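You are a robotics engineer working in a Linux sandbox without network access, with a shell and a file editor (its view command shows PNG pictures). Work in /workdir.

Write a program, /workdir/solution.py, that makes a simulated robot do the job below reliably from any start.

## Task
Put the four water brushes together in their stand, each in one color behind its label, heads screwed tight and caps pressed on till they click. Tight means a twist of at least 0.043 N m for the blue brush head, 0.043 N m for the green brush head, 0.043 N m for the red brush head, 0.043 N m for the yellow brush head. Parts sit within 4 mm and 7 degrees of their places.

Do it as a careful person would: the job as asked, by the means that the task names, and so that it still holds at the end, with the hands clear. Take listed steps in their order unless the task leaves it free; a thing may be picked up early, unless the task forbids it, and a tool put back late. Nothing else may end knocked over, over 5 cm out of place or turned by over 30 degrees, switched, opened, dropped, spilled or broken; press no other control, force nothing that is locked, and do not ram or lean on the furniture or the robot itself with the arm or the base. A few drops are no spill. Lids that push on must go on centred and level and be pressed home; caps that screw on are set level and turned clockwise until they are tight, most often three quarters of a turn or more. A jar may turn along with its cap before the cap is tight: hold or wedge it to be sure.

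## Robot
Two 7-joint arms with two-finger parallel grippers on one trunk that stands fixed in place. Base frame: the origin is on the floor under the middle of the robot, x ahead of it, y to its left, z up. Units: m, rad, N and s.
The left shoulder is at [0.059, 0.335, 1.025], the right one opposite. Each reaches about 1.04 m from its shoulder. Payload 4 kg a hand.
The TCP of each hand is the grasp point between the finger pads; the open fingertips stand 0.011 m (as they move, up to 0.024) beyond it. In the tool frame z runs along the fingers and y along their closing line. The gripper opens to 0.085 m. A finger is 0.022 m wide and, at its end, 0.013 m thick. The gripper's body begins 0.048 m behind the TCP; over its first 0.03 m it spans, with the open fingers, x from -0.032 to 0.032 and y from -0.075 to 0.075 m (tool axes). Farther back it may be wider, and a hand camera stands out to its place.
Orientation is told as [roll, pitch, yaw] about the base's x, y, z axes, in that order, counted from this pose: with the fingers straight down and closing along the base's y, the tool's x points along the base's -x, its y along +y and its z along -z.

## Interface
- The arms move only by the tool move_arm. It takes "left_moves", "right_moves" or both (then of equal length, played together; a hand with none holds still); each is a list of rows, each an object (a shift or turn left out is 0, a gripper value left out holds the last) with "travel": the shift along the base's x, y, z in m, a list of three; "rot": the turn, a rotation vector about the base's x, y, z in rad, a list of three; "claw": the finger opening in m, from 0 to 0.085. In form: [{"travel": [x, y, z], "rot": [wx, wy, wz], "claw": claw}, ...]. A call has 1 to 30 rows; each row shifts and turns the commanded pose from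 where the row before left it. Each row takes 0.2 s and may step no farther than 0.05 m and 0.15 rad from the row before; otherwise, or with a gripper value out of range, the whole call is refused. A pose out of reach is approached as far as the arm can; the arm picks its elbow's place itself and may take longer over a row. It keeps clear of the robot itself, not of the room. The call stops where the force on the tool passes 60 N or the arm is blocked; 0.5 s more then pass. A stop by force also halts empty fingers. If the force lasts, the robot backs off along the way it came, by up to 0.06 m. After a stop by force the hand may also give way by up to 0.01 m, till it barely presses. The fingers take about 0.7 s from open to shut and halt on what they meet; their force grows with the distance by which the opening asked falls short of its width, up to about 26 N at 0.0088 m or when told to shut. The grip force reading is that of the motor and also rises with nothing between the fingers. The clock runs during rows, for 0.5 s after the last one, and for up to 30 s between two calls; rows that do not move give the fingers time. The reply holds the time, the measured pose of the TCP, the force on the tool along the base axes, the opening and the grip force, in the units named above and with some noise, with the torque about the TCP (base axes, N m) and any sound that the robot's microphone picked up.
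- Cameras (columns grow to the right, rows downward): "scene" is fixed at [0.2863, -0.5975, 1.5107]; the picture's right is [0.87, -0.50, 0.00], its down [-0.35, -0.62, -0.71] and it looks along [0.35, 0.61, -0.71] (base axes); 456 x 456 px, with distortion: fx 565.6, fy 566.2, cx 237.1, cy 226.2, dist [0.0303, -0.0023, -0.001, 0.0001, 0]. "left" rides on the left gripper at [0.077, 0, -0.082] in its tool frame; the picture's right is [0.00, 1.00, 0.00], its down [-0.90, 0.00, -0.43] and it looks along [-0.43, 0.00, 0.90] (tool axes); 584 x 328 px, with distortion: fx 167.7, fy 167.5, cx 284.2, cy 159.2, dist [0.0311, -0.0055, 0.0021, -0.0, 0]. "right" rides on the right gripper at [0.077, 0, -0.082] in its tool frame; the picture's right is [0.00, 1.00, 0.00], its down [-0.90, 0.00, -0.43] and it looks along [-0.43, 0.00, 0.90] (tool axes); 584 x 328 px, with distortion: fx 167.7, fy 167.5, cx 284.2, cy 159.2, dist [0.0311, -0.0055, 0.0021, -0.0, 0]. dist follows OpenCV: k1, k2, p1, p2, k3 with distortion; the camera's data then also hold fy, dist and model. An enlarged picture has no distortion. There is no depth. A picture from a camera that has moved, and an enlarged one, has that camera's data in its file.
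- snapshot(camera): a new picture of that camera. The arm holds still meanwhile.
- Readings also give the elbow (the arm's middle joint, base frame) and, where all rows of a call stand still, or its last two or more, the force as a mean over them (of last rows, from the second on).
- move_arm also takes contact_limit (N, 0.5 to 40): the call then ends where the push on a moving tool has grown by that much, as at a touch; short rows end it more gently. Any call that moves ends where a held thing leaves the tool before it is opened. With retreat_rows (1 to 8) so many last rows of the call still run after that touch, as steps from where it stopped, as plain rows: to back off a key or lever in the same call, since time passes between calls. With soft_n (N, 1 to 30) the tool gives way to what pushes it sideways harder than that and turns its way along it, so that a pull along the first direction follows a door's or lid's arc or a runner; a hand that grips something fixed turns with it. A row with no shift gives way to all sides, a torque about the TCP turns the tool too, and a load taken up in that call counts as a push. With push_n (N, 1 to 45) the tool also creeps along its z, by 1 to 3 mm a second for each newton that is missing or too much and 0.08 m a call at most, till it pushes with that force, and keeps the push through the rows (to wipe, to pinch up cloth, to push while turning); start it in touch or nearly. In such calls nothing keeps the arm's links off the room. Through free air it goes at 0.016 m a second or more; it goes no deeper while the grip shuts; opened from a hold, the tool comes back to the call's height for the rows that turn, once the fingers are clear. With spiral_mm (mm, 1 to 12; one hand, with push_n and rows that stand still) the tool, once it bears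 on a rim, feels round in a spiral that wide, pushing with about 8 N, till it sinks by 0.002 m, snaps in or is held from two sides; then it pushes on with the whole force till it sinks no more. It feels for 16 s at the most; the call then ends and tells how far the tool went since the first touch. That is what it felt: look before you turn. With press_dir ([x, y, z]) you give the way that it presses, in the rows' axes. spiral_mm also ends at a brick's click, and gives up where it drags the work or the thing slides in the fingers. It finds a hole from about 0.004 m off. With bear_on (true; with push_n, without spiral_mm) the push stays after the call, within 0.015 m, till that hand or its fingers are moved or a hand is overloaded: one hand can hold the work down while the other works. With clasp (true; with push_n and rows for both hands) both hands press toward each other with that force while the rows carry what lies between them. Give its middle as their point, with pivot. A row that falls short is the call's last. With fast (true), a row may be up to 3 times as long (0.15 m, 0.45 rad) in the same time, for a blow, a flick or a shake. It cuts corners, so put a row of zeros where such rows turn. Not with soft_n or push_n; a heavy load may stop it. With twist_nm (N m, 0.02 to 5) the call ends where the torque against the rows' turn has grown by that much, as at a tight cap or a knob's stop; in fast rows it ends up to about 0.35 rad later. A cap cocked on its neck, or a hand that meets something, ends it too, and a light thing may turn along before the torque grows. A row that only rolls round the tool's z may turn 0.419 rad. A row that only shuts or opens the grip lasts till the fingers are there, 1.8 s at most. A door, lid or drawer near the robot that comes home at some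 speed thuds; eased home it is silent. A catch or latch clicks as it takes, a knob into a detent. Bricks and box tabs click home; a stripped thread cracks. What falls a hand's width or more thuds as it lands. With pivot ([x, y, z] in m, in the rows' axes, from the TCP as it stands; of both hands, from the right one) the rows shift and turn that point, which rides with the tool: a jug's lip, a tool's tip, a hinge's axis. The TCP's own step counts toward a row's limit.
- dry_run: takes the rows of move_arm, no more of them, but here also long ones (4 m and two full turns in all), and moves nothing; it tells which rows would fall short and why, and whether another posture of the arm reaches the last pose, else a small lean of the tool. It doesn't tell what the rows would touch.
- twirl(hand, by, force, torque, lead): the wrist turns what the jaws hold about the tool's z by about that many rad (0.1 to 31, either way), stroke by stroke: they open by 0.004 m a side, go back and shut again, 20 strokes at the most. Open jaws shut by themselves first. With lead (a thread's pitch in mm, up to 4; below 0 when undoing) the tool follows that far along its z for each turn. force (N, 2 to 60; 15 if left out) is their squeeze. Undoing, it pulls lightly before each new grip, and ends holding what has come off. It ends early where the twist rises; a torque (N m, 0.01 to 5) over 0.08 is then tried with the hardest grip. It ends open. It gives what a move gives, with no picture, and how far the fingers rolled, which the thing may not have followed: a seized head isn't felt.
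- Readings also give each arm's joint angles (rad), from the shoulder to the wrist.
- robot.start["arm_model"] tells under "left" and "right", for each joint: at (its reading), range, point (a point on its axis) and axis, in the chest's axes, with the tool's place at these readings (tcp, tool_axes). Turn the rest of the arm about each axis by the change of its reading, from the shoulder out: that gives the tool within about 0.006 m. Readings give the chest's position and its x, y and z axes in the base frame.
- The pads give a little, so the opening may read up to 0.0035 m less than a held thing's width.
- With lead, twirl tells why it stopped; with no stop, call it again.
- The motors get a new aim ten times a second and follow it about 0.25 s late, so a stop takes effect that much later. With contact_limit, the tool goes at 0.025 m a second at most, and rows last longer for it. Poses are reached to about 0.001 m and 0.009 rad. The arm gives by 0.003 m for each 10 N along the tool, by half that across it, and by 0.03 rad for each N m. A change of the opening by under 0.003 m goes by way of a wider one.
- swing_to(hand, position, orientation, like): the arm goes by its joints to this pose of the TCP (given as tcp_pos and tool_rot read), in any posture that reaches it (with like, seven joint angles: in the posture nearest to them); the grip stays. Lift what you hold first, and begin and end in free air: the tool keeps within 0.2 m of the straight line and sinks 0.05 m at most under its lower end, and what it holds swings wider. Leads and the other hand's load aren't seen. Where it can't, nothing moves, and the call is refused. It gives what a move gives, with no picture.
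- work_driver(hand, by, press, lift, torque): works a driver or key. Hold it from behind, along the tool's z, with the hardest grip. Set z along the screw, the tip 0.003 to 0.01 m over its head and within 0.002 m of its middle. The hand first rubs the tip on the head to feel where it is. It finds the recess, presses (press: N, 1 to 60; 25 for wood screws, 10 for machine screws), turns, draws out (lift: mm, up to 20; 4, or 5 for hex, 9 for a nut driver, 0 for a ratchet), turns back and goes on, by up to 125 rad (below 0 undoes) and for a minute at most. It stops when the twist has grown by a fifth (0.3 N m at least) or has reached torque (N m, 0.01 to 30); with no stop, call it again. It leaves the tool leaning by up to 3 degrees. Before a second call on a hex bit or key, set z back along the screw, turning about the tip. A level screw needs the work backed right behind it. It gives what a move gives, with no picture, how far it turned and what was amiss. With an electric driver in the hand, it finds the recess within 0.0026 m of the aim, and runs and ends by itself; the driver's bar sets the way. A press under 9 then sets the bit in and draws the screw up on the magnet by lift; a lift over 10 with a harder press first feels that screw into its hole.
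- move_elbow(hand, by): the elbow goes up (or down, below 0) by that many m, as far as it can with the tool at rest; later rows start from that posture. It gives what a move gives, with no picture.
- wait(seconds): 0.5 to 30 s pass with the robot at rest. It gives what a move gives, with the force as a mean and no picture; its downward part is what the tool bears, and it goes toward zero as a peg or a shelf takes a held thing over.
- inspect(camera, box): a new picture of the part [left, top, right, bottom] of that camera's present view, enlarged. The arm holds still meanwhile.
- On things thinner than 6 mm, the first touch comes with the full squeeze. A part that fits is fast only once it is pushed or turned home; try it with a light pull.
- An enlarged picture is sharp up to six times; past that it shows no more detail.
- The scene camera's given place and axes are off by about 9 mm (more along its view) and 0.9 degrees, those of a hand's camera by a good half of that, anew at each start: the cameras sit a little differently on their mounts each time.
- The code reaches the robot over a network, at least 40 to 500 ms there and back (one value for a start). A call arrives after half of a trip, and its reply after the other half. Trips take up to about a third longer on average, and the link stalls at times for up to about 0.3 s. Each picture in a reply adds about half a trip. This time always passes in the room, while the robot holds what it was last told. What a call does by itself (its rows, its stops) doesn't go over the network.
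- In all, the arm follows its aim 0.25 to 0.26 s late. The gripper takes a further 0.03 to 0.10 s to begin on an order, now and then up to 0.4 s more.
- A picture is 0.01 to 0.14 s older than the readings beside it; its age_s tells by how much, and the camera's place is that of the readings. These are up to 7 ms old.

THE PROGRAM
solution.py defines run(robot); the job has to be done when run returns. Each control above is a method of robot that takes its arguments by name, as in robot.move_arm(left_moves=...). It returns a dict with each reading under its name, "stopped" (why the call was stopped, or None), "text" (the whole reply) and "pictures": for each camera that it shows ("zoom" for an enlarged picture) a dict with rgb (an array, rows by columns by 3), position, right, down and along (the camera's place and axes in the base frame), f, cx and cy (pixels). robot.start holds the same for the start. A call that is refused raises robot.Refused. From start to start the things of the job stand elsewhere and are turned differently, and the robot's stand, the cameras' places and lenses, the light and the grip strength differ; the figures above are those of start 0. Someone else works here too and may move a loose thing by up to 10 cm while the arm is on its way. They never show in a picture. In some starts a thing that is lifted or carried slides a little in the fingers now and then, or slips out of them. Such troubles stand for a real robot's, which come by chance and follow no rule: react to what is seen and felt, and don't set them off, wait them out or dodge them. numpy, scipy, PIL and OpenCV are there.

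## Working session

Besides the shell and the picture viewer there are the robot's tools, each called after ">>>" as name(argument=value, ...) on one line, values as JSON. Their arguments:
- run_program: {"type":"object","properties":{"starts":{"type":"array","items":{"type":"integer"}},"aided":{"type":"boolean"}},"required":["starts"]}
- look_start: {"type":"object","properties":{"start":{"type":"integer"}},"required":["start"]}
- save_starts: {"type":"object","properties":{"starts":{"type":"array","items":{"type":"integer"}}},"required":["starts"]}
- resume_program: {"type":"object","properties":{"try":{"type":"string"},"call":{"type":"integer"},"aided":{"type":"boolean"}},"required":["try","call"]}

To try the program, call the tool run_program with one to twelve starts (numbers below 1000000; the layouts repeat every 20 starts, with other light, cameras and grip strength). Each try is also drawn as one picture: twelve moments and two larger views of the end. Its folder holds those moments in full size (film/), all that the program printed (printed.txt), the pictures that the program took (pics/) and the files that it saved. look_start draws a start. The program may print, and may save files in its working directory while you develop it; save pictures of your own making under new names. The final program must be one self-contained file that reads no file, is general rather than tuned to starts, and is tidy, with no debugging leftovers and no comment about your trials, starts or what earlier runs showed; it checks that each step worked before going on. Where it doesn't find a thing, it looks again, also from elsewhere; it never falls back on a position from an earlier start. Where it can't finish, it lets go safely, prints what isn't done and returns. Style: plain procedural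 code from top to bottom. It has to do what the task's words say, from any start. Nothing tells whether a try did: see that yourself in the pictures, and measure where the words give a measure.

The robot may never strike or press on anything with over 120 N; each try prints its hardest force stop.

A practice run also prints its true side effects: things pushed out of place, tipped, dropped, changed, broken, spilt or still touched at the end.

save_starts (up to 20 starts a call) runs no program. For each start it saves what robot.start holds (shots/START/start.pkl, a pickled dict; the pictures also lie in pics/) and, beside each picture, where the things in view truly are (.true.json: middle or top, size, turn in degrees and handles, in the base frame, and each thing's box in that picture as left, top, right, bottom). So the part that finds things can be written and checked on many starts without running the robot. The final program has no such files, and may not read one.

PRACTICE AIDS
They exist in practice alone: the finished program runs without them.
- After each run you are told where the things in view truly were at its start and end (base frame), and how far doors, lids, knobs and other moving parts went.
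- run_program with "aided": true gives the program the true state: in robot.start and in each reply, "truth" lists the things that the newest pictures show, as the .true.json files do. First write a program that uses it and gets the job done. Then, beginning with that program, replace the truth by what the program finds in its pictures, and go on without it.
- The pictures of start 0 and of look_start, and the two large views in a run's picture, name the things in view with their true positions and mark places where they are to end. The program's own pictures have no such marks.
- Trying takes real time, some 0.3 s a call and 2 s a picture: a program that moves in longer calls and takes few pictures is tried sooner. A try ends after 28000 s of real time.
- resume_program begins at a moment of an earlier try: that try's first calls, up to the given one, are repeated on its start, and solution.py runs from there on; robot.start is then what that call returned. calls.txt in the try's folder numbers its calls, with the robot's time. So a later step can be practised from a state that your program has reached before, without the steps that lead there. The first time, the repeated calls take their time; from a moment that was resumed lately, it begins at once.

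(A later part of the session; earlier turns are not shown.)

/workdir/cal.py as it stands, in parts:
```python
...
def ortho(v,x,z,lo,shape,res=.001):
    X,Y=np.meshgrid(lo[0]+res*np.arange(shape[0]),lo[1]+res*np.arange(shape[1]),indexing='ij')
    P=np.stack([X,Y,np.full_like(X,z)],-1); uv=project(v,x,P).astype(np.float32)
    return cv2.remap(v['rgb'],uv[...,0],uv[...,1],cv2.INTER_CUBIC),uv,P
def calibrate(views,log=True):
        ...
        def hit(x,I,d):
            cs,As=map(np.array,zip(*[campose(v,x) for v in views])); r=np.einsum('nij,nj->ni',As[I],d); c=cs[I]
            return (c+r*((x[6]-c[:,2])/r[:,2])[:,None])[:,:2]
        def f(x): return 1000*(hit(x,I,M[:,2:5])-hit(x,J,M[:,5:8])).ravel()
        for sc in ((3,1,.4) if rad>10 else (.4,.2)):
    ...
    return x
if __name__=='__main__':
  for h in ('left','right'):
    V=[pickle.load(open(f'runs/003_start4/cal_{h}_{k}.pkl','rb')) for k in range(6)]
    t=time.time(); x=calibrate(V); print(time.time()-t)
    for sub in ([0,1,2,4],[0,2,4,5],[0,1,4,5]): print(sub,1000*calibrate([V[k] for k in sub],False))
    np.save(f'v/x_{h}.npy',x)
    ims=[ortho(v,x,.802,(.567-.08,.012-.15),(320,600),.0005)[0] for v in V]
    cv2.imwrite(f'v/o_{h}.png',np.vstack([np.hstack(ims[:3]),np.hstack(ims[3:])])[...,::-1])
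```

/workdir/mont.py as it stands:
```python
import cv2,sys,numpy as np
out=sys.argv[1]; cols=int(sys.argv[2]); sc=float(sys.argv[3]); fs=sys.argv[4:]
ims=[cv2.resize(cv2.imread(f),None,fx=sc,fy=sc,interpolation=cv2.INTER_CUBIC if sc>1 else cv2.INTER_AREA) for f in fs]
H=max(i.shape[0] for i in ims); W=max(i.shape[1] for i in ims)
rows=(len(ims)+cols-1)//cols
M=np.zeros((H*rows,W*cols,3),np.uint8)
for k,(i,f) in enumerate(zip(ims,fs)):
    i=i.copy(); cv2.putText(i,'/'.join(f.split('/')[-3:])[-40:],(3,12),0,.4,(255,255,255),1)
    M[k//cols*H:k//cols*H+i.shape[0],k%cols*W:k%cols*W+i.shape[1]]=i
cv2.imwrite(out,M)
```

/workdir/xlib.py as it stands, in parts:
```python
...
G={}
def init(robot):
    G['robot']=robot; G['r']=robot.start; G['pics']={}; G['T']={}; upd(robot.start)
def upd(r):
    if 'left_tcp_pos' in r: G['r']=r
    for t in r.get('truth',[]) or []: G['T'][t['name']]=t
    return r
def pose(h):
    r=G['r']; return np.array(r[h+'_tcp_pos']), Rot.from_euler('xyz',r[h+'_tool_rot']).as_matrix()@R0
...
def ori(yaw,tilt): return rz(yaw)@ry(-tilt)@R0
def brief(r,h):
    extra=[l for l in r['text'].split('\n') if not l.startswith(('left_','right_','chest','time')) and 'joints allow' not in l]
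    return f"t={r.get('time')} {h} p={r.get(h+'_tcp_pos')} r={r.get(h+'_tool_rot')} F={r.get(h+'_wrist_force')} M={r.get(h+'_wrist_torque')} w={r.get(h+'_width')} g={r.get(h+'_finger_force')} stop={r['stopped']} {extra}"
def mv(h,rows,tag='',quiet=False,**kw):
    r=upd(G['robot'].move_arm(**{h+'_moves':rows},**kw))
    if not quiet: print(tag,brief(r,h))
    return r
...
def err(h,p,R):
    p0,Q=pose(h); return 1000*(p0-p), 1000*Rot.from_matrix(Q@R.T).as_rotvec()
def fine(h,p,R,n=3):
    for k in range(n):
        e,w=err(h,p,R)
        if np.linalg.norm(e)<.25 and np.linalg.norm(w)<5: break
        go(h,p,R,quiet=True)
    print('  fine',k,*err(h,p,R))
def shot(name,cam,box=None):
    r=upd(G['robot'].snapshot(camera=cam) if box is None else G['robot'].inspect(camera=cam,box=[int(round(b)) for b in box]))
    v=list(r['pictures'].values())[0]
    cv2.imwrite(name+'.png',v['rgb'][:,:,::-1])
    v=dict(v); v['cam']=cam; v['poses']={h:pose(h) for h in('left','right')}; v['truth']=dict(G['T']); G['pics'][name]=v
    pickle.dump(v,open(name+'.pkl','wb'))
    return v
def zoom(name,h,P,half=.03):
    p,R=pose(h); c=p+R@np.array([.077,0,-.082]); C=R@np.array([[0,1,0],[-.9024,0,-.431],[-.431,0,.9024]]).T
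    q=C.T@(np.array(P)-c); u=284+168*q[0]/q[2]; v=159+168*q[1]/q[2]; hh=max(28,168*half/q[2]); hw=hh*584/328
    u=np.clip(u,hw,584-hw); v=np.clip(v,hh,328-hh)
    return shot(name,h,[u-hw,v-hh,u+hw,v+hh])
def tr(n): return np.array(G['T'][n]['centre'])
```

View /workdir/v/a.png

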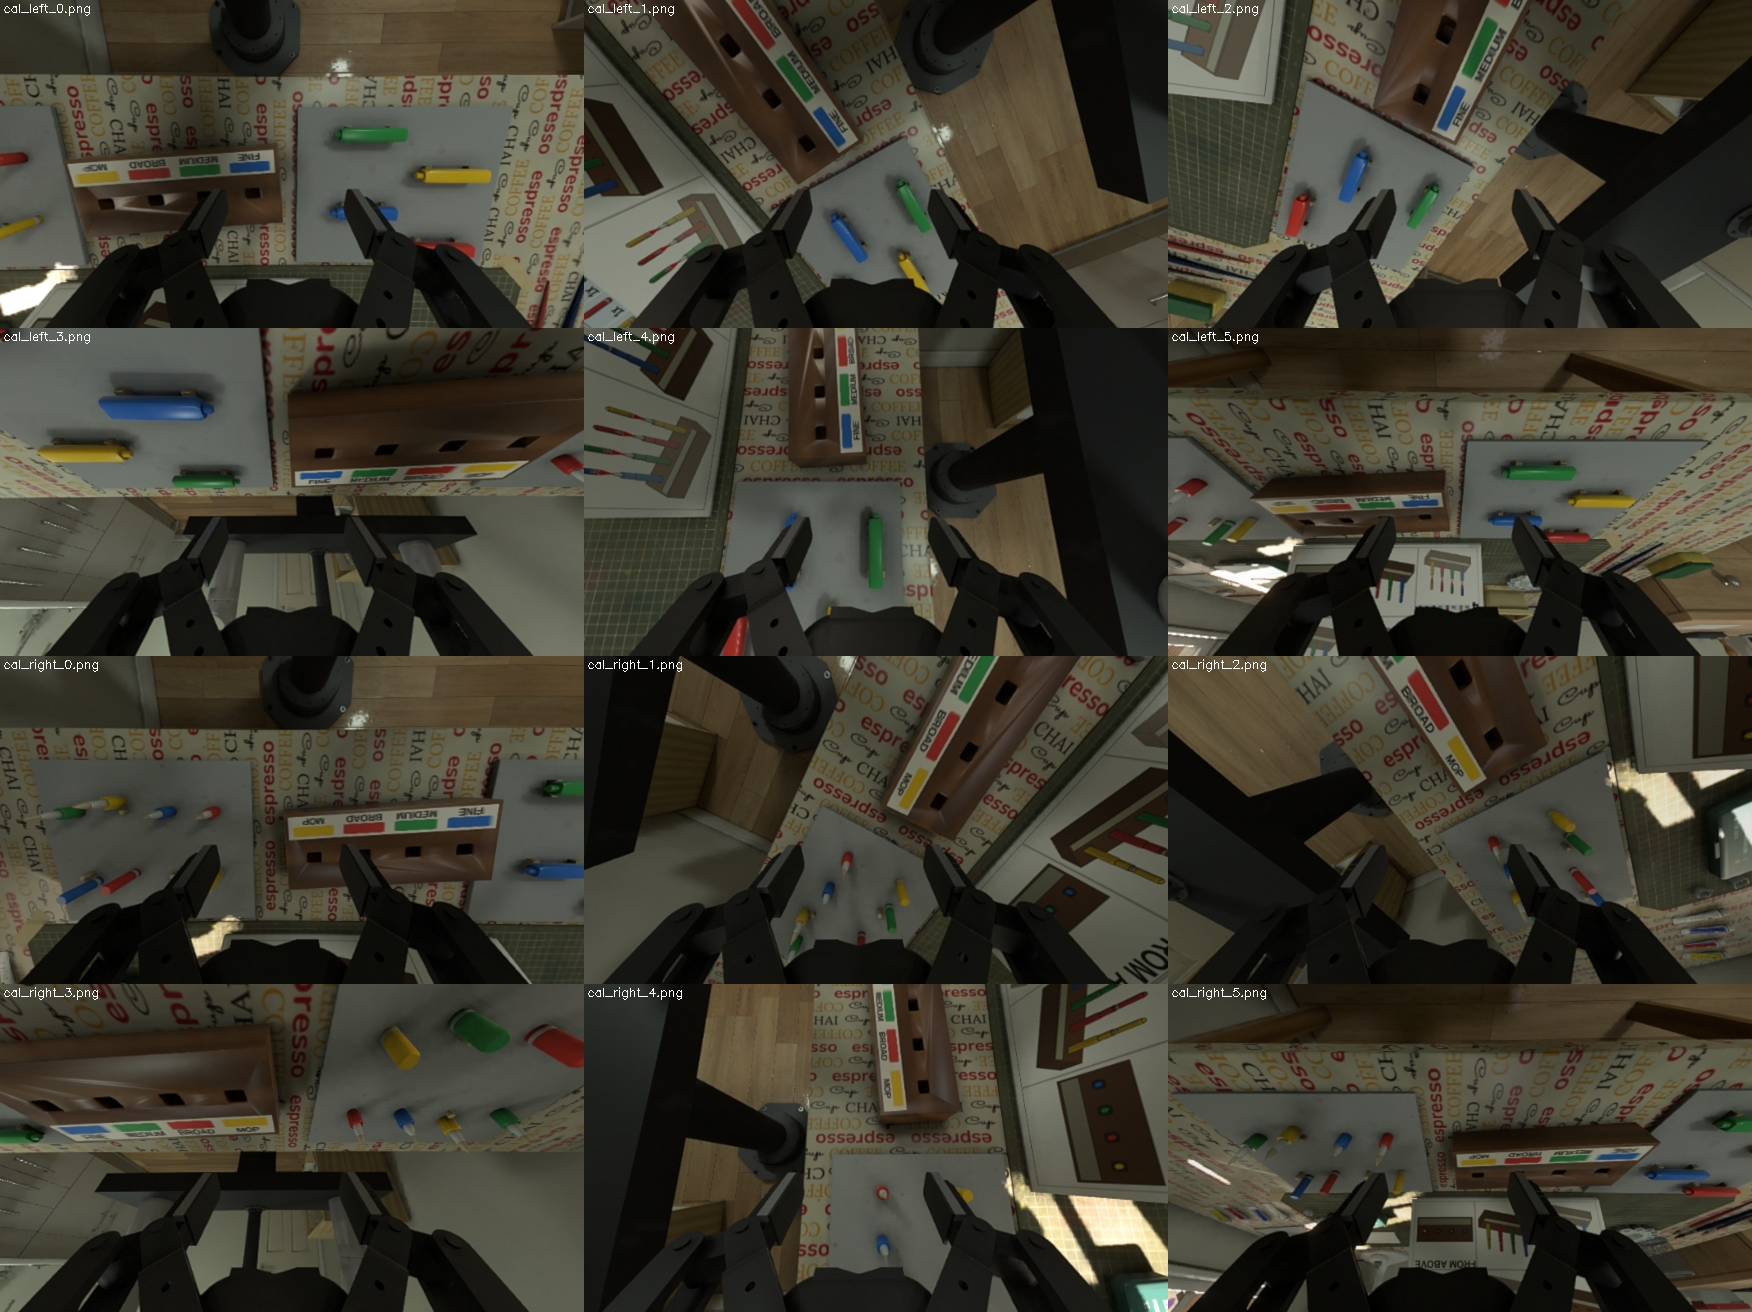

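```bash
cd /workdir; python3 - <<'EOF'
import cal,pickle,numpy as np
V=[pickle.load(open(f'runs/003_start4/cal_left_{k}.pkl','rb')) for k in range(6)]
for v in V: print(v['position'],v['along'],v['poses']['left'][0], v['age_s'])
try: cal.calibrate([V[k] for k in [0,1,2,4]])
except Exception as e: print(e)
V=[pickle.load(open(f'runs/003_start4/cal_right_{k}.pkl','rb')) for k in range(6)]
cal.calibrate(V)
EOF
```

```text
[0.4895 0.1439 0.9961] [ 0.1776 -0.0013 -0.9841] [0.5427 0.1428 0.8965] 0.043
[0.4878 0.1103 0.9932] [ 0.132   0.2281 -0.9647] [0.5188 0.1623 0.8987] 0.033
[0.5456 0.0763 0.9842] [-0.2122  0.3678 -0.9054] [0.5079 0.1413 0.9016] 0.049
[0.6849 0.1425 0.9221] [-0.8232 -0.0009 -0.5677] [0.5781 0.1417 0.8892] 0.019
[0.5041 0.2074 1.0027] [ 0.0048 -0.1606 -0.987 ] [0.5052 0.2229 0.8913] 0.02
[0.3603 0.1438 0.9433] [ 0.7116  0.0032 -0.7026] [0.461  0.1435 0.8922] 0.021
18 360 117 1.1446752151633734 [   -1.7852   -24.6387   219.6143  -199.9354   120.9869 -1170.8732   763.072 ] sd [ 0.0504  0.1121  0.5292  6.3261  3.4477 13.1161  0.198 ]
too many indices for array: array is 1-dimensional, but 2 were indexed
18 721 628 0.18932078972182687 [  3.834    2.7541  -2.5325   1.2006  -0.094    2.6889 760.1302] sd [0.049  0.1336 0.7804 0.2609 0.1841 0.2784 0.036 ]
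5 690 642 0.15835792027956805 [  3.9041   2.9832  -4.2104   1.358   -0.2178   2.4948 760.0497] sd [0.058  0.1619 0.9484 0.3118 0.2199 0.3412 0.0429]
3 693 644 0.1576341585389295 [  3.8926   2.9878  -4.3038   1.3499  -0.1587   2.3992 760.0385] sd [0.0575 0.1631 0.955  0.3098 0.2189 0.3388 0.0433]
[]
[(71, [0.08, 0.08])]
[(50, [-0.09, 0.05]), (31, [-0.17, -0.03])]
[(9, [-0.03, -0.07]), (7, [-0.11, -0.17]), (16, [-0.08, -0.23])]
[(84, [-0.05, 0.05]), (71, [-0.15, -0.03]), (60, [0.09, 0.04]), (14, [0.01, 0.15])]
[(67, [-0.06, -0.0]), (51, [-0.13, -0.06]), (64, [0.04, -0.01]), (14, [-0.03, 0.1]), (65, [-0.02, -0.03])]
```

```bash
cd /workdir; python3 - <<'EOF'
s=open('cal.py').read()
s=s.replace("""            return (c+r*((x[6]-c[:,2])/r[:,2])[:,None])[:,:2]
        def f(x): return 1000*(hit(x,I,M[:,2:5])-hit(x,J,M[:,5:8])).ravel()""","""            return (c+r*((x[6]-c[:,2])/r[:,2])[:,None])[:,:2], c[:,2]-x[6]
        def f(x):
            (a,ha),(b,hb)=hit(x,I,M[:,2:5]),hit(x,J,M[:,5:8])
            return 1000*((a-b)*(.22/np.sqrt((ha**2+hb**2)/2))[:,None]).ravel()""")
s=s[:s.index("if __name__")]+'''if __name__=='__main__':
  st=pickle.load(open('shots/4/start.pkl','rb'))
  for h in ('left','right'):
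    V=[pickle.load(open(f'runs/003_start4/cal_{h}_{k}.pkl','rb')) for k in range(6)]+[st['pictures'][h]]
    t=time.time(); x=calibrate(V); print(time.time()-t)
    for sub in ([0,1,2,4,6],[0,2,4,5,6],[0,1,4,5,6]): print(sub,1000*calibrate([V[k] for k in sub],False))
    np.save(f'v/x_{h}.npy',x)
    ims=[ortho(v,x,.802,(.567-.08,.012-.15),(320,600),.0005)[0] for v in V]
    cv2.imwrite(f'v/o_{h}.png',np.vstack([np.hstack(ims[:3]),np.hstack(ims[3:6])])[...,::-1])
'''
open('cal.py','w').write(s)
EOF
python3 cal.py && python3 mont.py v/a.png 1 1 v/o_left.png v/o_right.png
```

```text
18 910 698 0.2526980107397998 [ -1.7879   1.4373  -6.9315   0.1349   5.1838   2.9875 760.851 ] sd [0.0412 0.0395 0.0902 0.1158 0.1449 0.2616 0.0235]
5 805 707 0.21003981705963137 [ -1.7095   1.5008  -7.0687   0.3272   4.847    3.0437 760.8629] sd [0.055  0.0503 0.1181 0.1453 0.1953 0.3159 0.0297]
3 786 691 0.2118314847925901 [ -1.7357   1.471   -7.0565   0.231    4.9548   2.9853 760.8568] sd [0.0558 0.0514 0.1171 0.1489 0.1975 0.3176 0.0303]
[]
[(57, [0.09, -0.05])]
[(26, [0.18, -0.08]), (20, [0.08, 0.03])]
[(6, [0.44, -0.01]), (3, [0.16, -0.65]), (4, [-0.12, -0.38])]
[(64, [-0.07, 0.01]), (56, [-0.12, 0.02]), (34, [-0.17, 0.03]), (4, [-0.26, -0.27])]
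[(60, [0.1, -0.02]), (41, [-0.0, -0.04]), (34, [-0.07, 0.01]), (6, [-0.34, -0.01]), (41, [0.19, -0.07])]
[(82, [0.05, -0.06]), (40, [-0.05, -0.02]), (40, [-0.04, -0.01]), (3, [-0.32, -0.05]), (50, [0.07, -0.09]), (68, [-0.04, -0.06])]
8.922231435775757
[0, 1, 2, 4, 6] [ -1.6121   1.5959  -7.1934   0.6043   4.5885   2.2821 760.7588]
[0, 2, 4, 5, 6] [ -1.8459   1.4344  -7.03     0.1515   5.3276   2.7018 760.917 ]
[0, 1, 4, 5, 6] [ -1.7914   1.3217  -6.9863  -0.0506   5.3023   2.2338 760.9438]
18 1099 944 0.176335718751881 [  3.6344   2.8361  -2.536    1.5284   0.52     3.6875 760.1378] sd [0.0249 0.0406 0.0661 0.1542 0.0864 0.1678 0.0189]
5 1020 954 0.15386522533828148 [  3.6652   2.8283  -2.5444   1.4994   0.4362   3.7707 760.1225] sd [0.0297 0.0503 0.0753 0.1926 0.1039 0.2131 0.0229]
3 1009 956 0.1498085098357184 [  3.6726   2.8356  -2.546    1.5253   0.4139   3.7924 760.1225] sd [0.0297 0.0499 0.0749 0.191  0.1032 0.2126 0.023 ]
[]
[(71, [0.06, 0.08])]
[(49, [-0.09, 0.06]), (30, [-0.17, 0.01])]
[(6, [-0.02, -0.04]), (8, [-0.16, -0.2]), (15, [-0.07, -0.3])]
[(82, [-0.04, 0.05]), (68, [-0.13, -0.03]), (57, [0.09, 0.04]), (10, [0.0, 0.14])]
[(69, [-0.08, 0.01]), (48, [-0.12, -0.09]), (61, [0.05, -0.03]), (14, [-0.06, 0.11]), (66, [-0.05, -0.02])]
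[(87, [-0.03, -0.02]), (41, [-0.09, -0.06]), (58, [0.04, 0.02]), (6, [0.02, 0.06]), (63, [-0.01, -0.05]), (77, [0.02, 0.01])]
9.609660387039185
[0, 1, 2, 4, 6] [  3.7239   2.8313  -2.6454   1.5031   0.2604   4.3042 760.1985]
[0, 2, 4, 5, 6] [  3.7553   2.8374  -2.5361   1.5567   0.1989   3.9319 760.1284]
[0, 1, 4, 5, 6] [  3.6465   2.9241  -2.2986   1.9228   0.5904   4.2115 760.0557]
```

View /workdir/v/a.png

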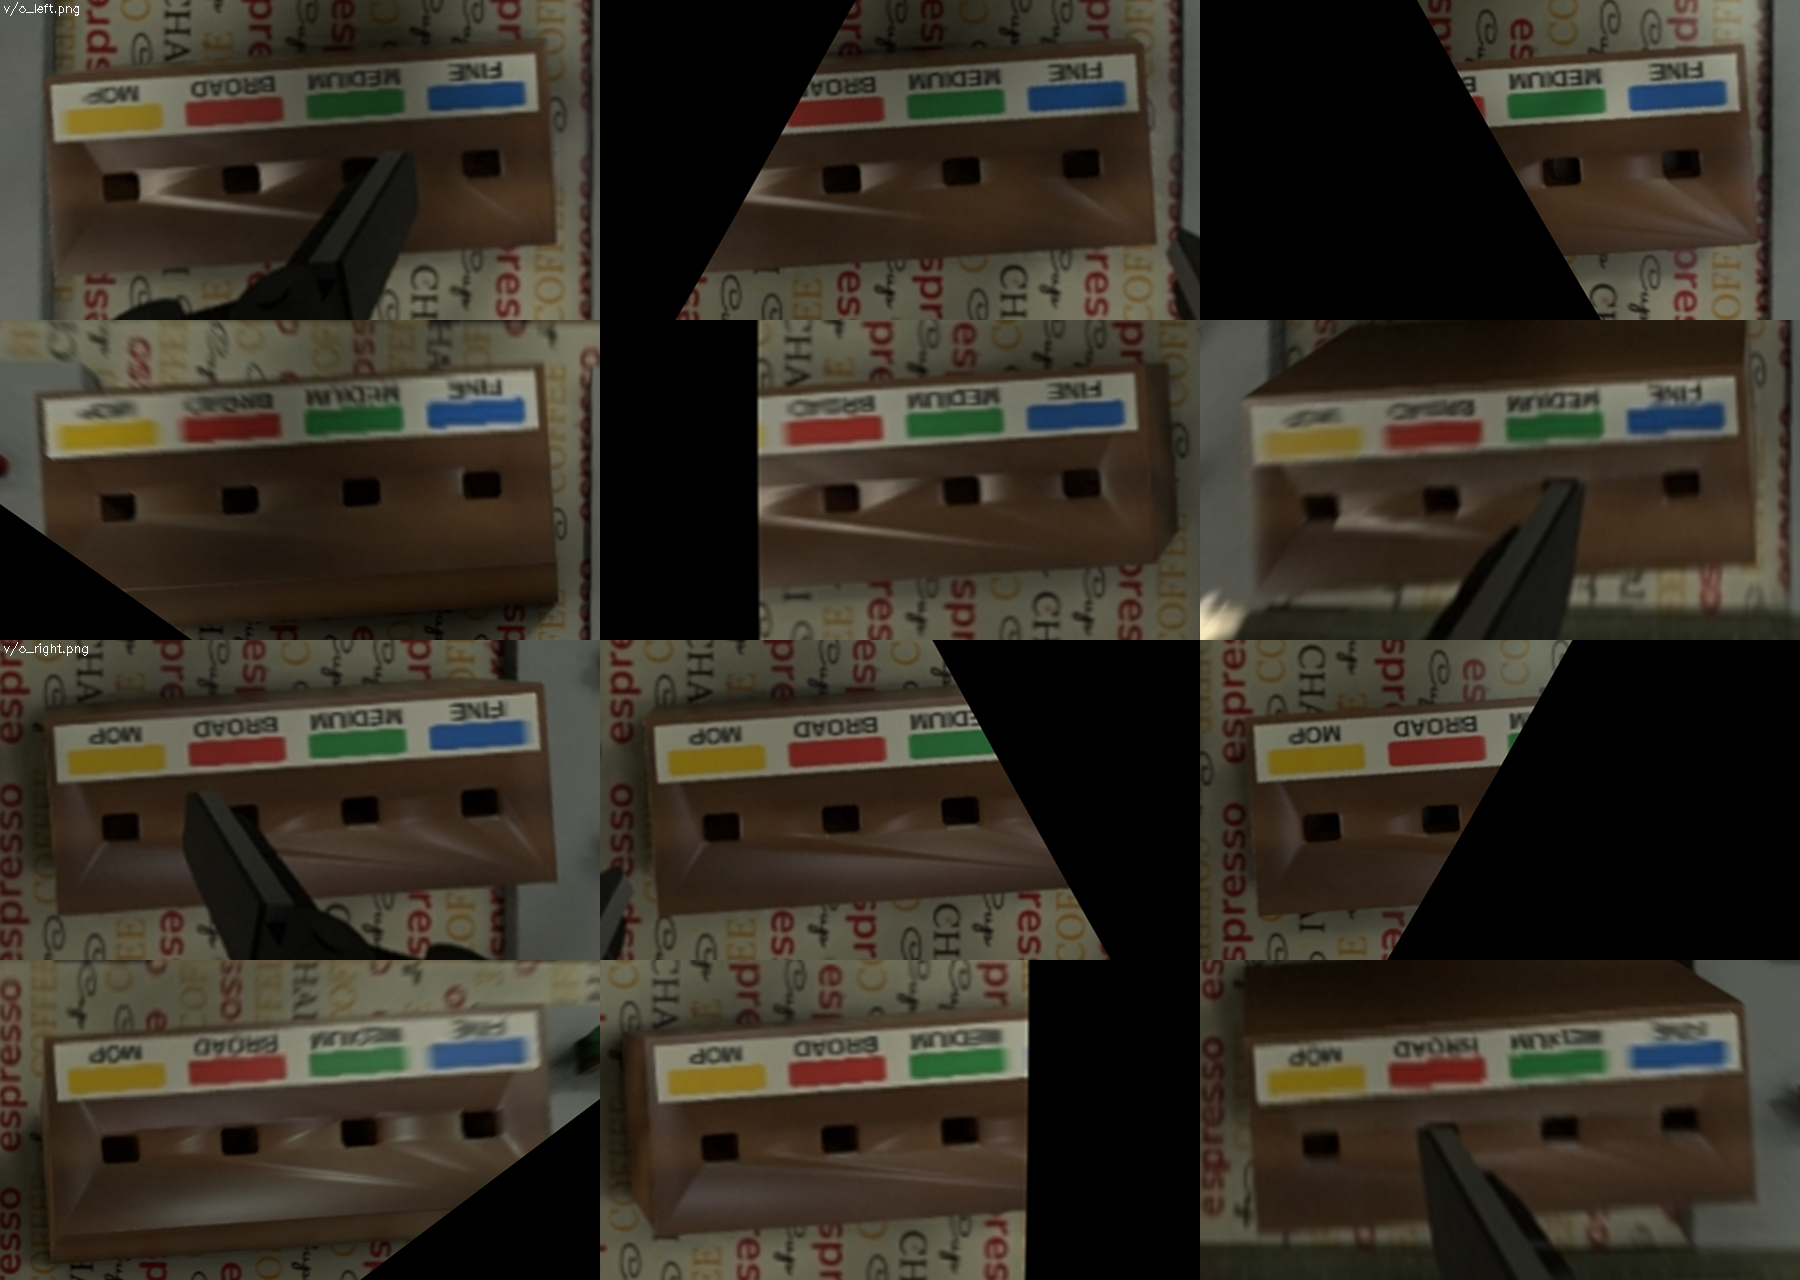

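```bash
cd /workdir; cat >> xlib.py <<'EOF'
YT={'left':[0.,0.],'right':[0.,0.]}
def go2(h,p,yaw,tilt,claw=None,tag='go2',step=.04,**kw):
    p0,Q=pose(h); y0,t0=YT[h]; p=np.array(p)
    n=int(max(1,np.ceil(np.linalg.norm(p-p0)/step),np.ceil(np.radians(np.hypot(yaw-y0,tilt-t0))/.125)))
    rows=[]
    for k in range(1,n+1):
        R=ori(y0+(yaw-y0)*k/n,t0+(tilt-t0)*k/n)
        rows.append({'travel':((p-p0)/n).tolist(),'rot':Rot.from_matrix(R@Q.T).as_rotvec().tolist()}); Q=R
    if claw is not None: rows[0]['claw']=claw
    for i in range(0,len(rows),30): r=mv(h,rows[i:i+30],tag,**kw)
    YT[h]=[yaw,tilt]; print('     err',*err(h,p,R),r[h+'_joint angles'])
    return r
def claw(h,w,tag='claw'): return mv(h,[{'claw':w}],tag)
def show(*names):
    for n in names:
        t=G['T'][n]; print('   TRUE',n,t['centre'],t['yaw'],t['tilt'],t['foot_top_z'],{k:v for k,v in t.items() if k not in('name','centre','yaw','tilt','foot_top_z','size','box')})
def szoom(name,P,half=.06):
    v=G['robot'].start['pictures']['scene'] if 'scene' in G['robot'].start['pictures'] else None
    d=np.array(P)-v['position']; z=d@v['along']; u=v['cx']+v['f']*(d@v['right'])/z; w=v['cy']+v['f']*(d@v['down'])/z; r=max(38,v['f']*half/z)
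    return shot(name,'scene',[u-r,w-r,u+r,w+r])
HOLE={'yellow':np.array([.5805,-.0777,.802]),'red':np.array([.5765,-.0178,.802]),'green':np.array([.5726,.0422,.802]),'blue':np.array([.5687,.1022,.802])}
UP=np.array([0,0,1.])
EOF
cat > e.py <<'EOF'
def run(robot):
    init(robot)
    go2('right',[.56,-.16,.90],-90,-10)
    for col in ('blue','green'):
        B=tr(col+' brush barrel')+[0,0,.0005]; H=HOLE[col]
        R=ori(270,-35); g=B+[0,-.007,0]; p=g-.016*R[:,2]
        go2('left',p+.12*UP,270,-10,claw=.045)
        go2('left',p+.04*UP,270,-35)
        zoom(col+'_a','left',B,.04)
        go2('left',p,270,-35,step=.01,contact_limit=8)
        gl=R.T@(g-pose('left')[0]); print('gl',gl)
        zoom(col+'_b','left',B,.04)
        claw('left',0)
        zoom(col+'_c','left',B,.04)
        go2('left',p+.14*UP,270,-10)
        R=ori(4,55); p=H+(.052+.01)*UP-R@gl
        go2('left',[.5,.25,.97],90,0)
        go2('left',p+.05*UP,4,55)
        go2('left',p,4,55); fine('left',p,R)
        zoom(col+'_d','left',H+.03*UP,.05); zoom(col+'_e','right',H+.04*UP,.06); szoom(col+'_f',H+.04*UP); show(col+' brush barrel')
        for k in range(12):
            r=mv('left',[{'travel':[0,0,-.002]}]*2,'down',contact_limit=6)
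            if r['stopped']: break
        zoom(col+'_g','left',H+.03*UP,.05); show(col+' brush barrel','water brush stand')
        r=mv('left',[{},{}],'push',push_n=10,press_dir=[0,0,-1],spiral_mm=3)
        zoom(col+'_h','right',H+.04*UP,.06); show(col+' brush barrel','water brush stand')
        claw('left',.03)
        go2('left',pose('left')[0]-.05*R[:,2],4,55)
        zoom(col+'_i','left',H+.04*UP,.05); show(col+' brush barrel','water brush stand')
        go2('left',[.5,.25,.97],90,0)
EOF
cat xlib.py e.py > solution.py
```

```text
(no output)
```

>>> run_program(starts=[4], aided=true)

```text
start 4: the program ran to its end; ended at 113 s after 58 calls; force stops 0; side effects: none; picture: runs/004_start4/film.png
truly, at the start (base frame, m): water brush stand middle [0.567, 0.012, 0.781], turned -86.0 degrees; blue brush barrel middle [0.605, 0.251, 0.782], turned 0.0 degrees; green brush barrel middle [0.497, 0.251, 0.782], turned 0.0 degrees; red brush barrel middle [0.659, 0.361, 0.782], turned 0.0 degrees; yellow brush barrel middle [0.551, 0.361, 0.782], turned 0.0 degrees; blue brush head middle [0.528, -0.27, 0.792], turned -90.0 degrees; blue brush cap middle [0.63, -0.384, 0.789], turned -57.0 degrees; green brush head middle [0.528, -0.39, 0.793], turned -90.0 degrees; green brush cap middle [0.629, -0.258, 0.789], turned -44.0 degrees; red brush head middle [0.528, -0.21, 0.795], turned -90.0 degrees; red brush cap middle [0.618, -0.33, 0.789], turned -90.0 degrees; yellow brush head middle [0.515, -0.334, 0.794], turned 29.0 degrees; yellow brush cap middle [0.618, -0.21, 0.789], turned -90.0 degrees; brush head board middle [0.578, -0.3, 0.771], turned -90.0 degrees; brush barrel board middle [0.578, 0.3, 0.768], turned -90.0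 degrees; water brush leaflet middle [0.822, 0.0, 0.895], turned -90.0 degrees
truly, at the end (base frame, m): water brush stand middle [0.565, 0.013, 0.781], turned -85.0 degrees; blue brush barrel middle [0.565, 0.103, 0.817], turned 92.0 degrees; green brush barrel middle [0.57, 0.043, 0.817], turned 95.0 degrees; red brush barrel middle [0.659, 0.361, 0.782], turned 0.0 degrees; yellow brush barrel middle [0.551, 0.361, 0.782], turned 0.0 degrees; blue brush head middle [0.528, -0.27, 0.792], turned -90.0 degrees; blue brush cap middle [0.63, -0.384, 0.789], turned -57.0 degrees; green brush head middle [0.528, -0.39, 0.793], turned -90.0 degrees; green brush cap middle [0.629, -0.258, 0.789], turned -44.0 degrees; red brush head middle [0.528, -0.21, 0.795], turned -90.0 degrees; red brush cap middle [0.618, -0.33, 0.789], turned -90.0 degrees; yellow brush head middle [0.515, -0.334, 0.794], turned 29.0 degrees; yellow brush cap middle [0.618, -0.21, 0.789], turned -90.0 degrees; brush head board middle [0.578, -0.3, 0.771], turned -90.0 degrees; brush barrel board middle [0.578, 0.3, 0.768], turned -90.0 degrees; water brush leaflet middle [0.822, 0.0, 0.895], turned -90.0 degrees
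truly, parts that move: watercolour set lid turns from 0 (shut) to 184 (open) degrees: -0 at the start, -0 to -0 on the way, -0 at the end
8  0.3819 -1.2   ] [-0.9981 -2.1439 -1.4527]
   TRUE green brush barrel [0.574, 0.042, 0.855] 94.0 0 [0.81, 0.9] {}
down t=94.3 left p=[0.5581, 0.0392, 0.8661] r=[-0.002, -0.962, 0.07] F=[-0.3, 0.2, 0.6] M=[0.0, -0.01, 0.0] w=0.0182 g=30.1 stop=None []
down t=95.4 left p=[0.5585, 0.0397, 0.8624] r=[0.0, -0.961, 0.068] F=[-0.2, -0.1, -0.4] M=[0.01, 0.0, -0.01] w=0.0182 g=29.5 stop=None []
down t=96.5 left p=[0.5589, 0.04, 0.8609] r=[-0.002, -0.963, 0.072] F=[-0.9, 0.6, 3.6] M=[-0.02, 0.0, 0.0] w=0.0182 g=29.7 stop=None []
down t=97.8 left p=[0.5586, 0.0402, 0.8607] r=[-0.002, -0.965, 0.073] F=[-0.5, 0.1, 0.2] M=[0.01, -0.01, -0.04] w=0.0182 g=29.8 stop=stopped in row 2 (left hand): the force on the tool changed by as much as was asked; the commanded pose now lies on the row's line, as far along as the tool got ["stopped in row 2 (left hand): the force on the tool changed by as much as was asked; the commanded pose now lies on the row's line, as far along as the tool got"]
   TRUE green brush barrel [0.573, 0.041, 0.846] 94.0 0 [0.801, 0.891] {}
   TRUE water brush stand [0.565, 0.013, 0.781] -85.0 0 [0.76, 0.802] {}
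push t=106.4 left p=[0.5555, 0.041, 0.8309] r=[0.023, -1.011, 0.068] F=[-0.6, 0.5, 0.6] M=[0.04, -0.03, 0.0] w=0.0182 g=29.5 stop=stopped in row 2 (left hand): it sank and bears again, or is held from two sides; the commanded pose is now the measured one ['the left tool went since the first touch: [-0.0032, 0.0014, -0.0298]', 'stopped in row 2 (left hand): it sank and bears again, or is held from two sides; the commanded pose is now the measured one']
   TRUE green brush barrel [0.571, 0.042, 0.817] 95.0 1 [0.772, 0.862] {}
   TRUE water brush stand [0.565, 0.013, 0.781] -85.0 0 [0.76, 0.802] {}
claw t=107.9 left p=[0.5555, 0.041, 0.8309] r=[0.021, -1.009, 0.068] F=[-0.5, 0.1, 0.0] M=[-0.01, -0.02, 0.0] w=0.0299 g=0.0 stop=None []
go2 t=109.0 left p=[0.5116, 0.0375, 0.8602] r=[0.0, -0.96, 0.068] F=[0.9, -0.8, 0.1] M=[0.04, 0.03, 0.01] w=0.0299 g=0.0 stop=None []
     err [-3.0422 -0.6429  0.6212] [ 0.0047 -0.0687 -1.8132] [0.941, 0.73, -0.079, 2.128, 1.869, 0.895, 0.354]
   TRUE green brush barrel [0.57, 0.043, 0.817] 95.0 0 [0.772, 0.862] {}
   TRUE water brush stand [0.565, 0.013, 0.781] -85.0 0 [0.76, 0.802] {}
go2 t=113.0 left p=[0.5019, 0.2515, 0.9703] r=[0.001, 0.001, 1.569] F=[0.1, -0.8, 0.2] M=[0.02, 0.0, 0.01] w=0.0299 g=0.1 stop=None []
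     err [1.9 1.5 0.3] [-0.9991  1.0009 -1.7968] [-0.01, 0.419, -0.264, 1.599, 0.113, 1.141, 1.293]
```

```bash
cd /workdir/runs/004_start4; sed "s/'stopped in row.*//; s/\"stopped in row.*//" printed.txt | cut -c1-300 | head -52; python3 /workdir/mont.py /workdir/v/a.png 3 1 blue_[abcdeghi].png green_d.png
```

```text
go2 t=3.2 right p=[0.561, -0.1597, 0.8997] r=[-0.003, 0.178, -1.576] F=[-0.9, 0.0, 0.3] M=[0.02, -0.04, -0.01] w=0.0853 g=0.1 stop=None []
     err [ 1.   0.3 -0.3] [ 3.4747  2.9445 -4.6776] [-0.023, 0.667, -0.419, 1.477, 0.101, 0.99, 1.208]
go2 t=9.9 left p=[0.5711, 0.2104, 0.9504] r=[0.002, 0.14, -2.555] F=[0.7, -0.1, 0.3] M=[0.03, -0.01, -0.01] w=0.0451 g=0.0 stop=None []
go2 t=12.2 left p=[0.6032, 0.2359, 0.9166] r=[-0.002, 0.173, -1.567] F=[-0.1, -0.8, 0.0] M=[0.0, 0.01, 0.03] w=0.0451 g=0.1 stop=None []
     err [-1.8     1.0772  0.9936] [-1.5367  1.967   4.1421] [0.59, 0.763, 0.635, 1.279, -0.267, 1.239, -1.578]
go2 t=14.0 left p=[0.6048, 0.2334, 0.8359] r=[0.005, 0.616, -1.571] F=[-0.1, 1.0, -0.8] M=[-0.03, 0.01, 0.01] w=0.0451 g=0.2 stop=None []
     err [-0.2    -1.4228  0.2936] [ 5.1343 -4.0889 -3.0821] [0.817, 1.068, 0.77, 1.208, -0.075, 1.229, -1.845]
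go2 t=16.6 left p=[0.6049, 0.2366, 0.7954] r=[-0.003, 0.611, -1.576] F=[0.0, -0.1, 0.6] M=[-0.01, -0.01, 0.02] w=0.0451 g=0.2 stop=None []
     err [-0.1     1.7772 -0.2064] [ 0.1412  2.457  -3.4828] [0.801, 1.126, 0.749, 1.222, -0.098, 1.168, -1.859]
gl [-0.0013  0.0001  0.0148]
claw t=18.2 left p=[0.6049, 0.2364, 0.7958] r=[-0.003, 0.609, -1.576] F=[-0.1, 0.5, 0.1] M=[0.0, -0.02, 0.02] w=0.0179 g=29.3 stop=None []
go2 t=20.0 left p=[0.6043, 0.2333, 0.9351] r=[-0.002, 0.171, -1.567] F=[0.1, 0.0, -0.4] M=[0.04, -0.03, 0.03] w=0.0179 g=29.7 stop=None []
     err [-0.7    -1.5228 -0.5064] [-3.5367  1.9635  4.1401] [0.583, 0.745, 0.627, 1.241, -0.25, 1.286, -1.592]
go2 t=25.9 left p=[0.502, 0.2496, 0.9693] r=[0.006, 0.003, 1.573] F=[0.7, 0.1, -0.5] M=[0.03, 0.0, -0.01] w=0.0179 g=29.5 stop=None []
     err [ 2.  -0.4 -0.7] [-3.0066  5.9967  2.1947] [0.047, 0.414, -0.183, 1.599, 0.075, 1.141, 1.323]
go2 t=29.9 left p=[0.5548, 0.1016, 0.9215] r=[-0.01, -0.96, 0.072] F=[0.0, -0.9, 0.2] M=[-0.01, 0.01, 0.02] w=0.0179 g=30.5 stop=None []
     err [-1.0384  0.3996  0.1   ] [-5.7162 -0.4751 -6.0049] [0.796, 0.538, 0.014, 2.187, 1.981, 0.724, 0.459]
go2 t=31.0 left p=[0.5551, 0.1015, 0.873] r=[0.005, -0.961, 0.066] F=[-0.2, -0.3, 0.0] M=[-0.01, -0.04, 0.0] w=0.0179 g=29.2 stop=None []
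     err [-0.7384  0.2996  1.6   ] [ 2.9316 -0.872   0.2841] [0.782, 0.675, -0.016, 2.197, 2.091, 0.813, 0.293]
  fine 2 [ 0.8616 -0.3004 -1.2   ] [-4.7742 -5.4182 -6.1986]
   TRUE blue brush barrel [0.57, 0.102, 0.856] 94.0 0 [0.811, 0.901] {}
down t=35.7 left p=[0.5566, 0.1009, 0.8664] r=[-0.009, -0.963, 0.071] F=[-0.1, -0.1, 0.5] M=[0.01, 0.03, 0.03] w=0.0179 g=29.8 stop=None []
down t=36.8 left p=[0.5566, 0.1008, 0.8617] r=[-0.009, -0.963, 0.07] F=[0.1, 0.0, -0.7] M=[-0.02, 0.01, 0.01] w=0.0179 g=29.7 stop=None []
down t=37.9 left p=[0.5564, 0.1009, 0.8584] r=[-0.009, -0.963, 0.07] F=[-0.6, -0.1, 1.1] M=[0.02, 0.03, -0.01] w=0.0179 g=29.8 stop=None []
down t=39.3 left p=[0.5561, 0.1012, 0.858] r=[-0.009, -0.963, 0.07] F=[-2.2, 0.4, 0.7] M=[0.0, 0.01, -0.01] w=0.0179 g=29.8 stop=stopped in row 2 (left hand): the force on the tool changed by as much as was asked; the commanded pose now lies on the row's line, as far along as the tool got [
   TRUE blue brush barrel [0.57, 0.102, 0.844] 94.0 0 [0.798, 0.889] {}
   TRUE water brush stand [0.567, 0.012, 0.781] -86.0 0 [0.76, 0.802] {}
push t=58.5 left p=[0.5511, 0.1023, 0.8311] r=[-0.003, -0.979, 0.028] F=[4.3, 2.6, 7.4] M=[0.1, -0.22, 0.06] w=0.0179 g=30.1 stop=None ['the left tool went since the first touch: [-0.0055, 0.0009, -0.0002]']
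   TRUE blue brush barrel [0.565, 0.103, 0.817] 91.0 1 [0.772, 0.862] {}
   TRUE water brush stand [0.565, 0.013, 0.781] -85.0 0 [0.76, 0.802] {}
claw t=60.3 left p=[0.5512, 0.1024, 0.8312] r=[-0.003, -0.979, 0.028] F=[0.1, -0.9, 0.1] M=[0.01, 0.02, 0.0] w=0.0303 g=0.1 stop=None []
go2 t=61.4 left p=[0.5055, 0.0971, 0.8549] r=[-0.007, -0.937, 0.068] F=[-0.1, -0.4, -0.4] M=[0.01, 0.0, 0.0] w=0.0303 g=0.1 stop=None []
     err [-4.8422 -2.4429 -4.9788] [-5.6498 22.5956 -7.5009] [0.822, 0.698, -0.101, 2.293, 2.061, 0.913, 0.202]
   TRUE blue brush barrel [0.565, 0.103, 0.817] 92.0 0 [0.772, 0.862] {}
   TRUE water brush stand [0.565, 0.013, 0.781] -85.0 0 [0.76, 0.802] {}
go2 t=65.5 left p=[0.4997, 0.25, 0.9694] r=[0.005, -0.003, 1.576] F=[0.0, -0.3, 0.7] M=[-0.02, -0.01, -0.03] w=0.0303 g=0.0 stop=None []
     err [-0.3  0.  -0.6] [2.987  5.0078 5.2112] [-0.009, 0.419, -0.271, 1.6, 0.12, 1.145, 1.276]
go2 t=71.4 left p=[0.4981, 0.2345, 0.9156] r=[0.004, 0.175, -1.573] F=[-0.6, 0.3, 0.1] M=[0.0, -0.01, 0.0] w=0.0448 g=0.1 stop=None []
     err [ 1.1    -0.3228 -0.0064] [ 0.4627 -3.9396 -2.8992] [0.661, 0.524, 0.503, 1.677, -0.086, 1.033, -1.737]
go2 t=73.0 left p=[0.497, 0.2345, 0.8341] r=[-0.004, 0.609, -1.574] F=[0.2, -0.7, 0.7] M=[0.0, 0.01, 0.02] w=0.0448 g=0.0 stop=None []
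     err [ 0.     -0.3228 -1.5064] [-1.86    3.2817 -0.9124] [0.922, 0.867, 0.621, 1.611, 0.101, 1.044, -2.054]
go2 t=75.5 left p=[0.4963, 0.2367, 0.7966] r=[-0.005, 0.607, -1.574] F=[0.8, 0.5, 0.1] M=[0.03, -0.02, -0.01] w=0.0448 g=0.0 stop=None []
     err [-0.7     1.8772  0.9936] [-3.8587  4.1075 -0.3437] [0.909, 0.934, 0.604, 1.63, 0.079, 0.967, -2.072]
gl [-0.0021  0.0007  0.0157]
claw t=77.1 left p=[0.4963, 0.2361, 0.7969] r=[-0.005, 0.607, -1.574] F=[-0.3, -0.4, 0.8] M=[0.01, -0.02, -0.01] w=0.0182 g=30.2 stop=None []
go2 t=78.9 left p=[0.4986, 0.2323, 0.9343] r=[0.002, 0.178, -1.572] F=[-0.2, -0.5, -0.2] M=[-0.04, -0.03, 0.01] w=0.0182 g=29.7 stop=None []
     err [ 1.6    -2.5228 -1.3064] [ 3.4659 -1.9711 -1.5544] [0.674, 0.504, 0.511, 1.641, -0.072, 1.089, -1.747]
go2 t=84.8 left p=[0.4997, 0.2533, 0.9715] r=[0.0, 0.003, 1.576] F=[0.6, 0.6, 0.6] M=[-0.01, 0.03, -0.04] w=0.0182 g=29.9 stop=None []
     err [-0.3  3.3  1.5] [-3.     -0.0078  5.2037] [-0.016, 0.41, -0.262, 1.606, 0.11, 1.14, 1.293]
go2 t=88.5 left p=[0.5577, 0.0412, 0.9221] r=[0.0, -0.962, 0.066] F=[0.0, 0.7, -0.3] M=[0.0, -0.02, 0.0] w=0.0182 g=29.8 stop=None []
     err [-0.8832  0.6819  0.8   ] [ 0.1404 -2.0641 -3.8132] [0.878, 0.599, -0.023, 2.028, 1.759, 0.764, 0.637]
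go2 t=89.6 left p=[0.5581, 0.0404, 0.8727] r=[0.0, -0.963, 0.068] F=[-0.9, -0.6, -0.3] M=[-0.03, -0.06, 0.02] w=0.0182 g=29.4 stop=None []
```

View /workdir/v/a.png

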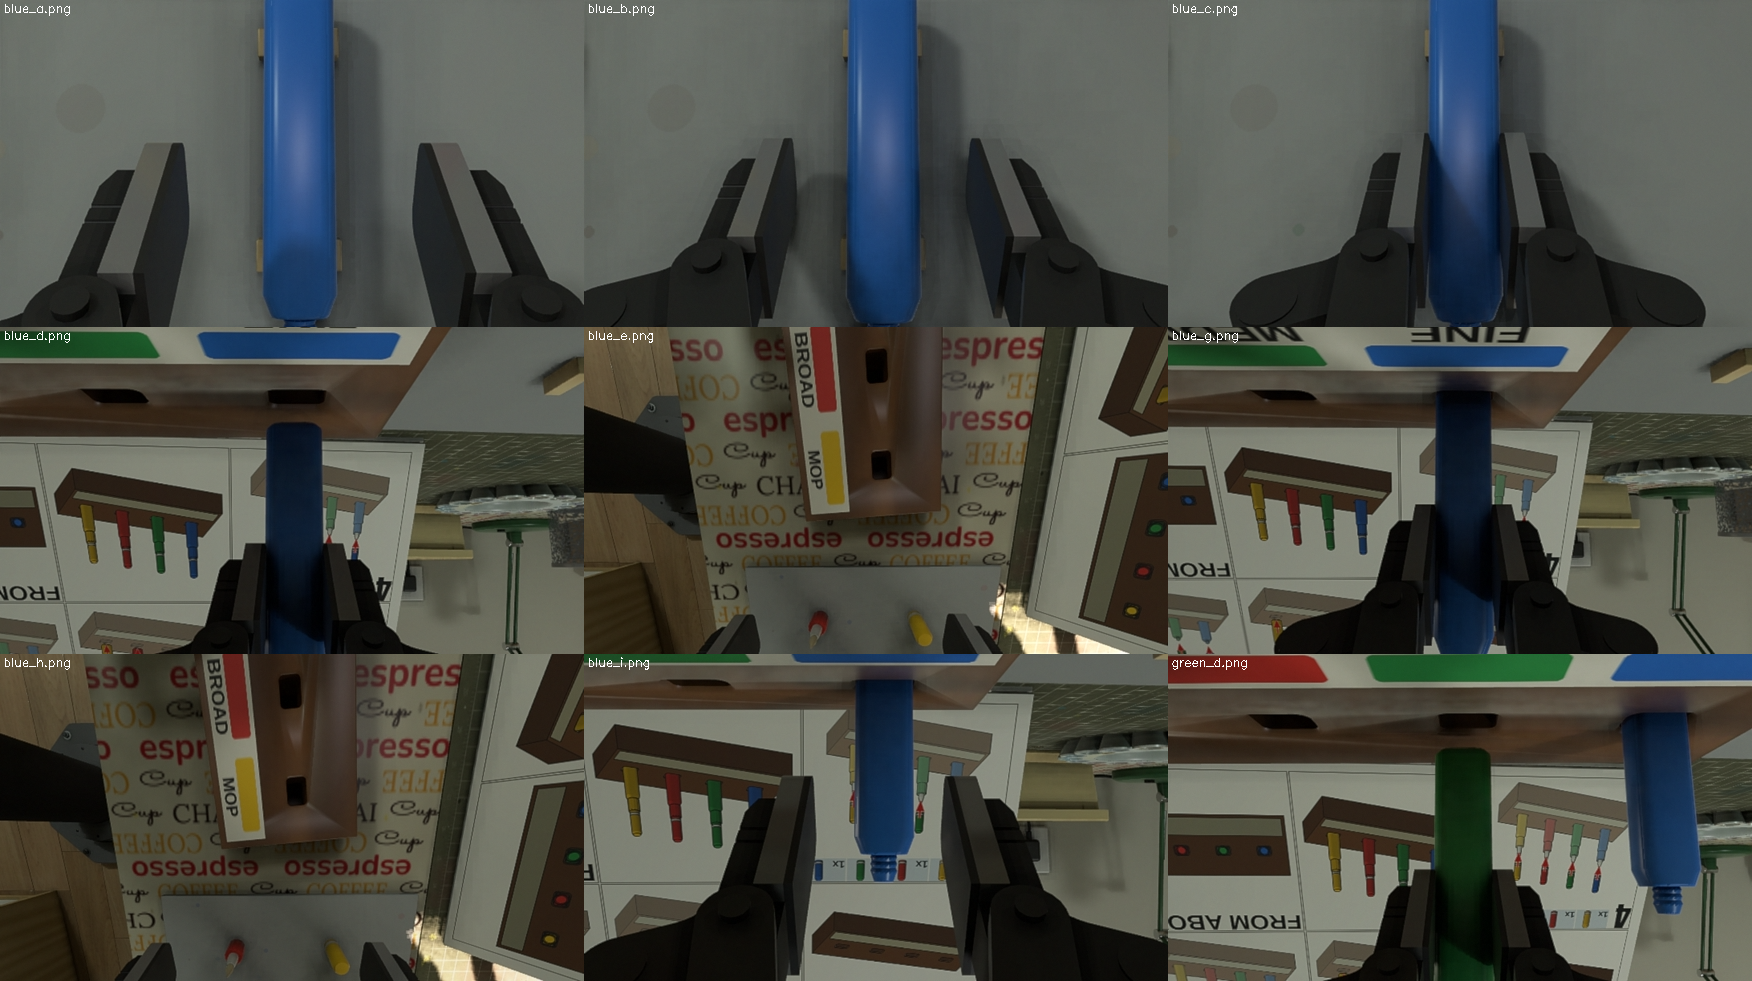

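```bash
cd /workdir; sed -i 's/extra=\[l for l in r\[.text.\].split(.\\n.) if not l.startswith((.left_.,.right_.,.chest.,.time.))/extra=[l for l in r["text"].split("\\n") if not l.startswith(("left_","right_","chest","time","stopped in"))/' xlib.py; sed -i "s/stop={r\['stopped'\]}/stop={(r['stopped'] or '')[:110]}/" xlib.py; grep -n extra xlib.py | head -3
cat > e.py <<'EOF'
def run(robot):
    init(robot)
    YT['left']=[90,0]; YT['right']=[-90,-10]
    shot('s0','right')
    col='blue'; N=np.array([.5653,.1033,.862])
    go2('left',[.47,.14,.95],-10,30,claw=.085)
    go2('left',[.49,.125,.875],-10,60)
    zoom('neck','left',N-.01*UP,.02)
    Hd=tr(col+' brush head'); Hd[2]=.768
    go2('right',Hd+[-.06,0,.09],0,40)
    go2('right',Hd+[-.05,0,.05],0,40)
    zoom('head0','right',Hd+.025*UP,.035)
    zoom('cap0','right',tr('green brush cap'),.03)
    go2('right',Hd+[0,0,.10],0,0,claw=.035)
    p=Hd+.0265*UP
    go2('right',p+.03*UP,0,0); fine('right',p+.03*UP,ori(0,0))
    go2('right',p,0,0,step=.01,contact_limit=6)
    zoom('head1','right',Hd+.025*UP,.035)
    claw('right',0)
    zoom('head2','right',Hd+.025*UP,.035)
    go2('right',p+.14*UP,0,0); show(col+' brush head')
    go2('right',N+[0,0,.0265+.05],0,0)
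    p=N+[0,0,.0265+.005]
    go2('right',p,0,0); fine('right',p,ori(0,0))
    zoom('head3','left',N+.005*UP,.03); zoom('head3r','right',N+.005*UP,.03); show(col+' brush head',col+' brush barrel')
    for k in range(10):
        r=mv('right',[{'travel':[0,0,-.001]}]*2,'down',contact_limit=4)
        if r['stopped']: break
    zoom('head4','left',N+.005*UP,.03); show(col+' brush head',col+' brush barrel')
    for k in range(8):
        r=mv('right',[{'rot':[0,0,-.1]}]*5,'turn',push_n=4,twist_nm=.06)
        r2=upd(robot.wait(seconds=1)); print(brief(r2,'right'))
        zoom(f'head5_{k}','left',N+.005*UP,.03); show(col+' brush head',col+' brush barrel')
        if r['stopped']: break
EOF
cat xlib.py e.py > solution.py
```

```text
18:    extra=[l for l in r["text"].split("\n") if not l.startswith(("left_","right_","chest","time","stopped in")) and 'joints allow' not in l]
19:    return f"t={r.get('time')} {h} p={r.get(h+'_tcp_pos')} r={r.get(h+'_tool_rot')} F={r.get(h+'_wrist_force')} M={r.get(h+'_wrist_torque')} w={r.get(h+'_width')} g={r.get(h+'_finger_force')} stop={(r['stopped'] or '')[:110]} {extra}"
```

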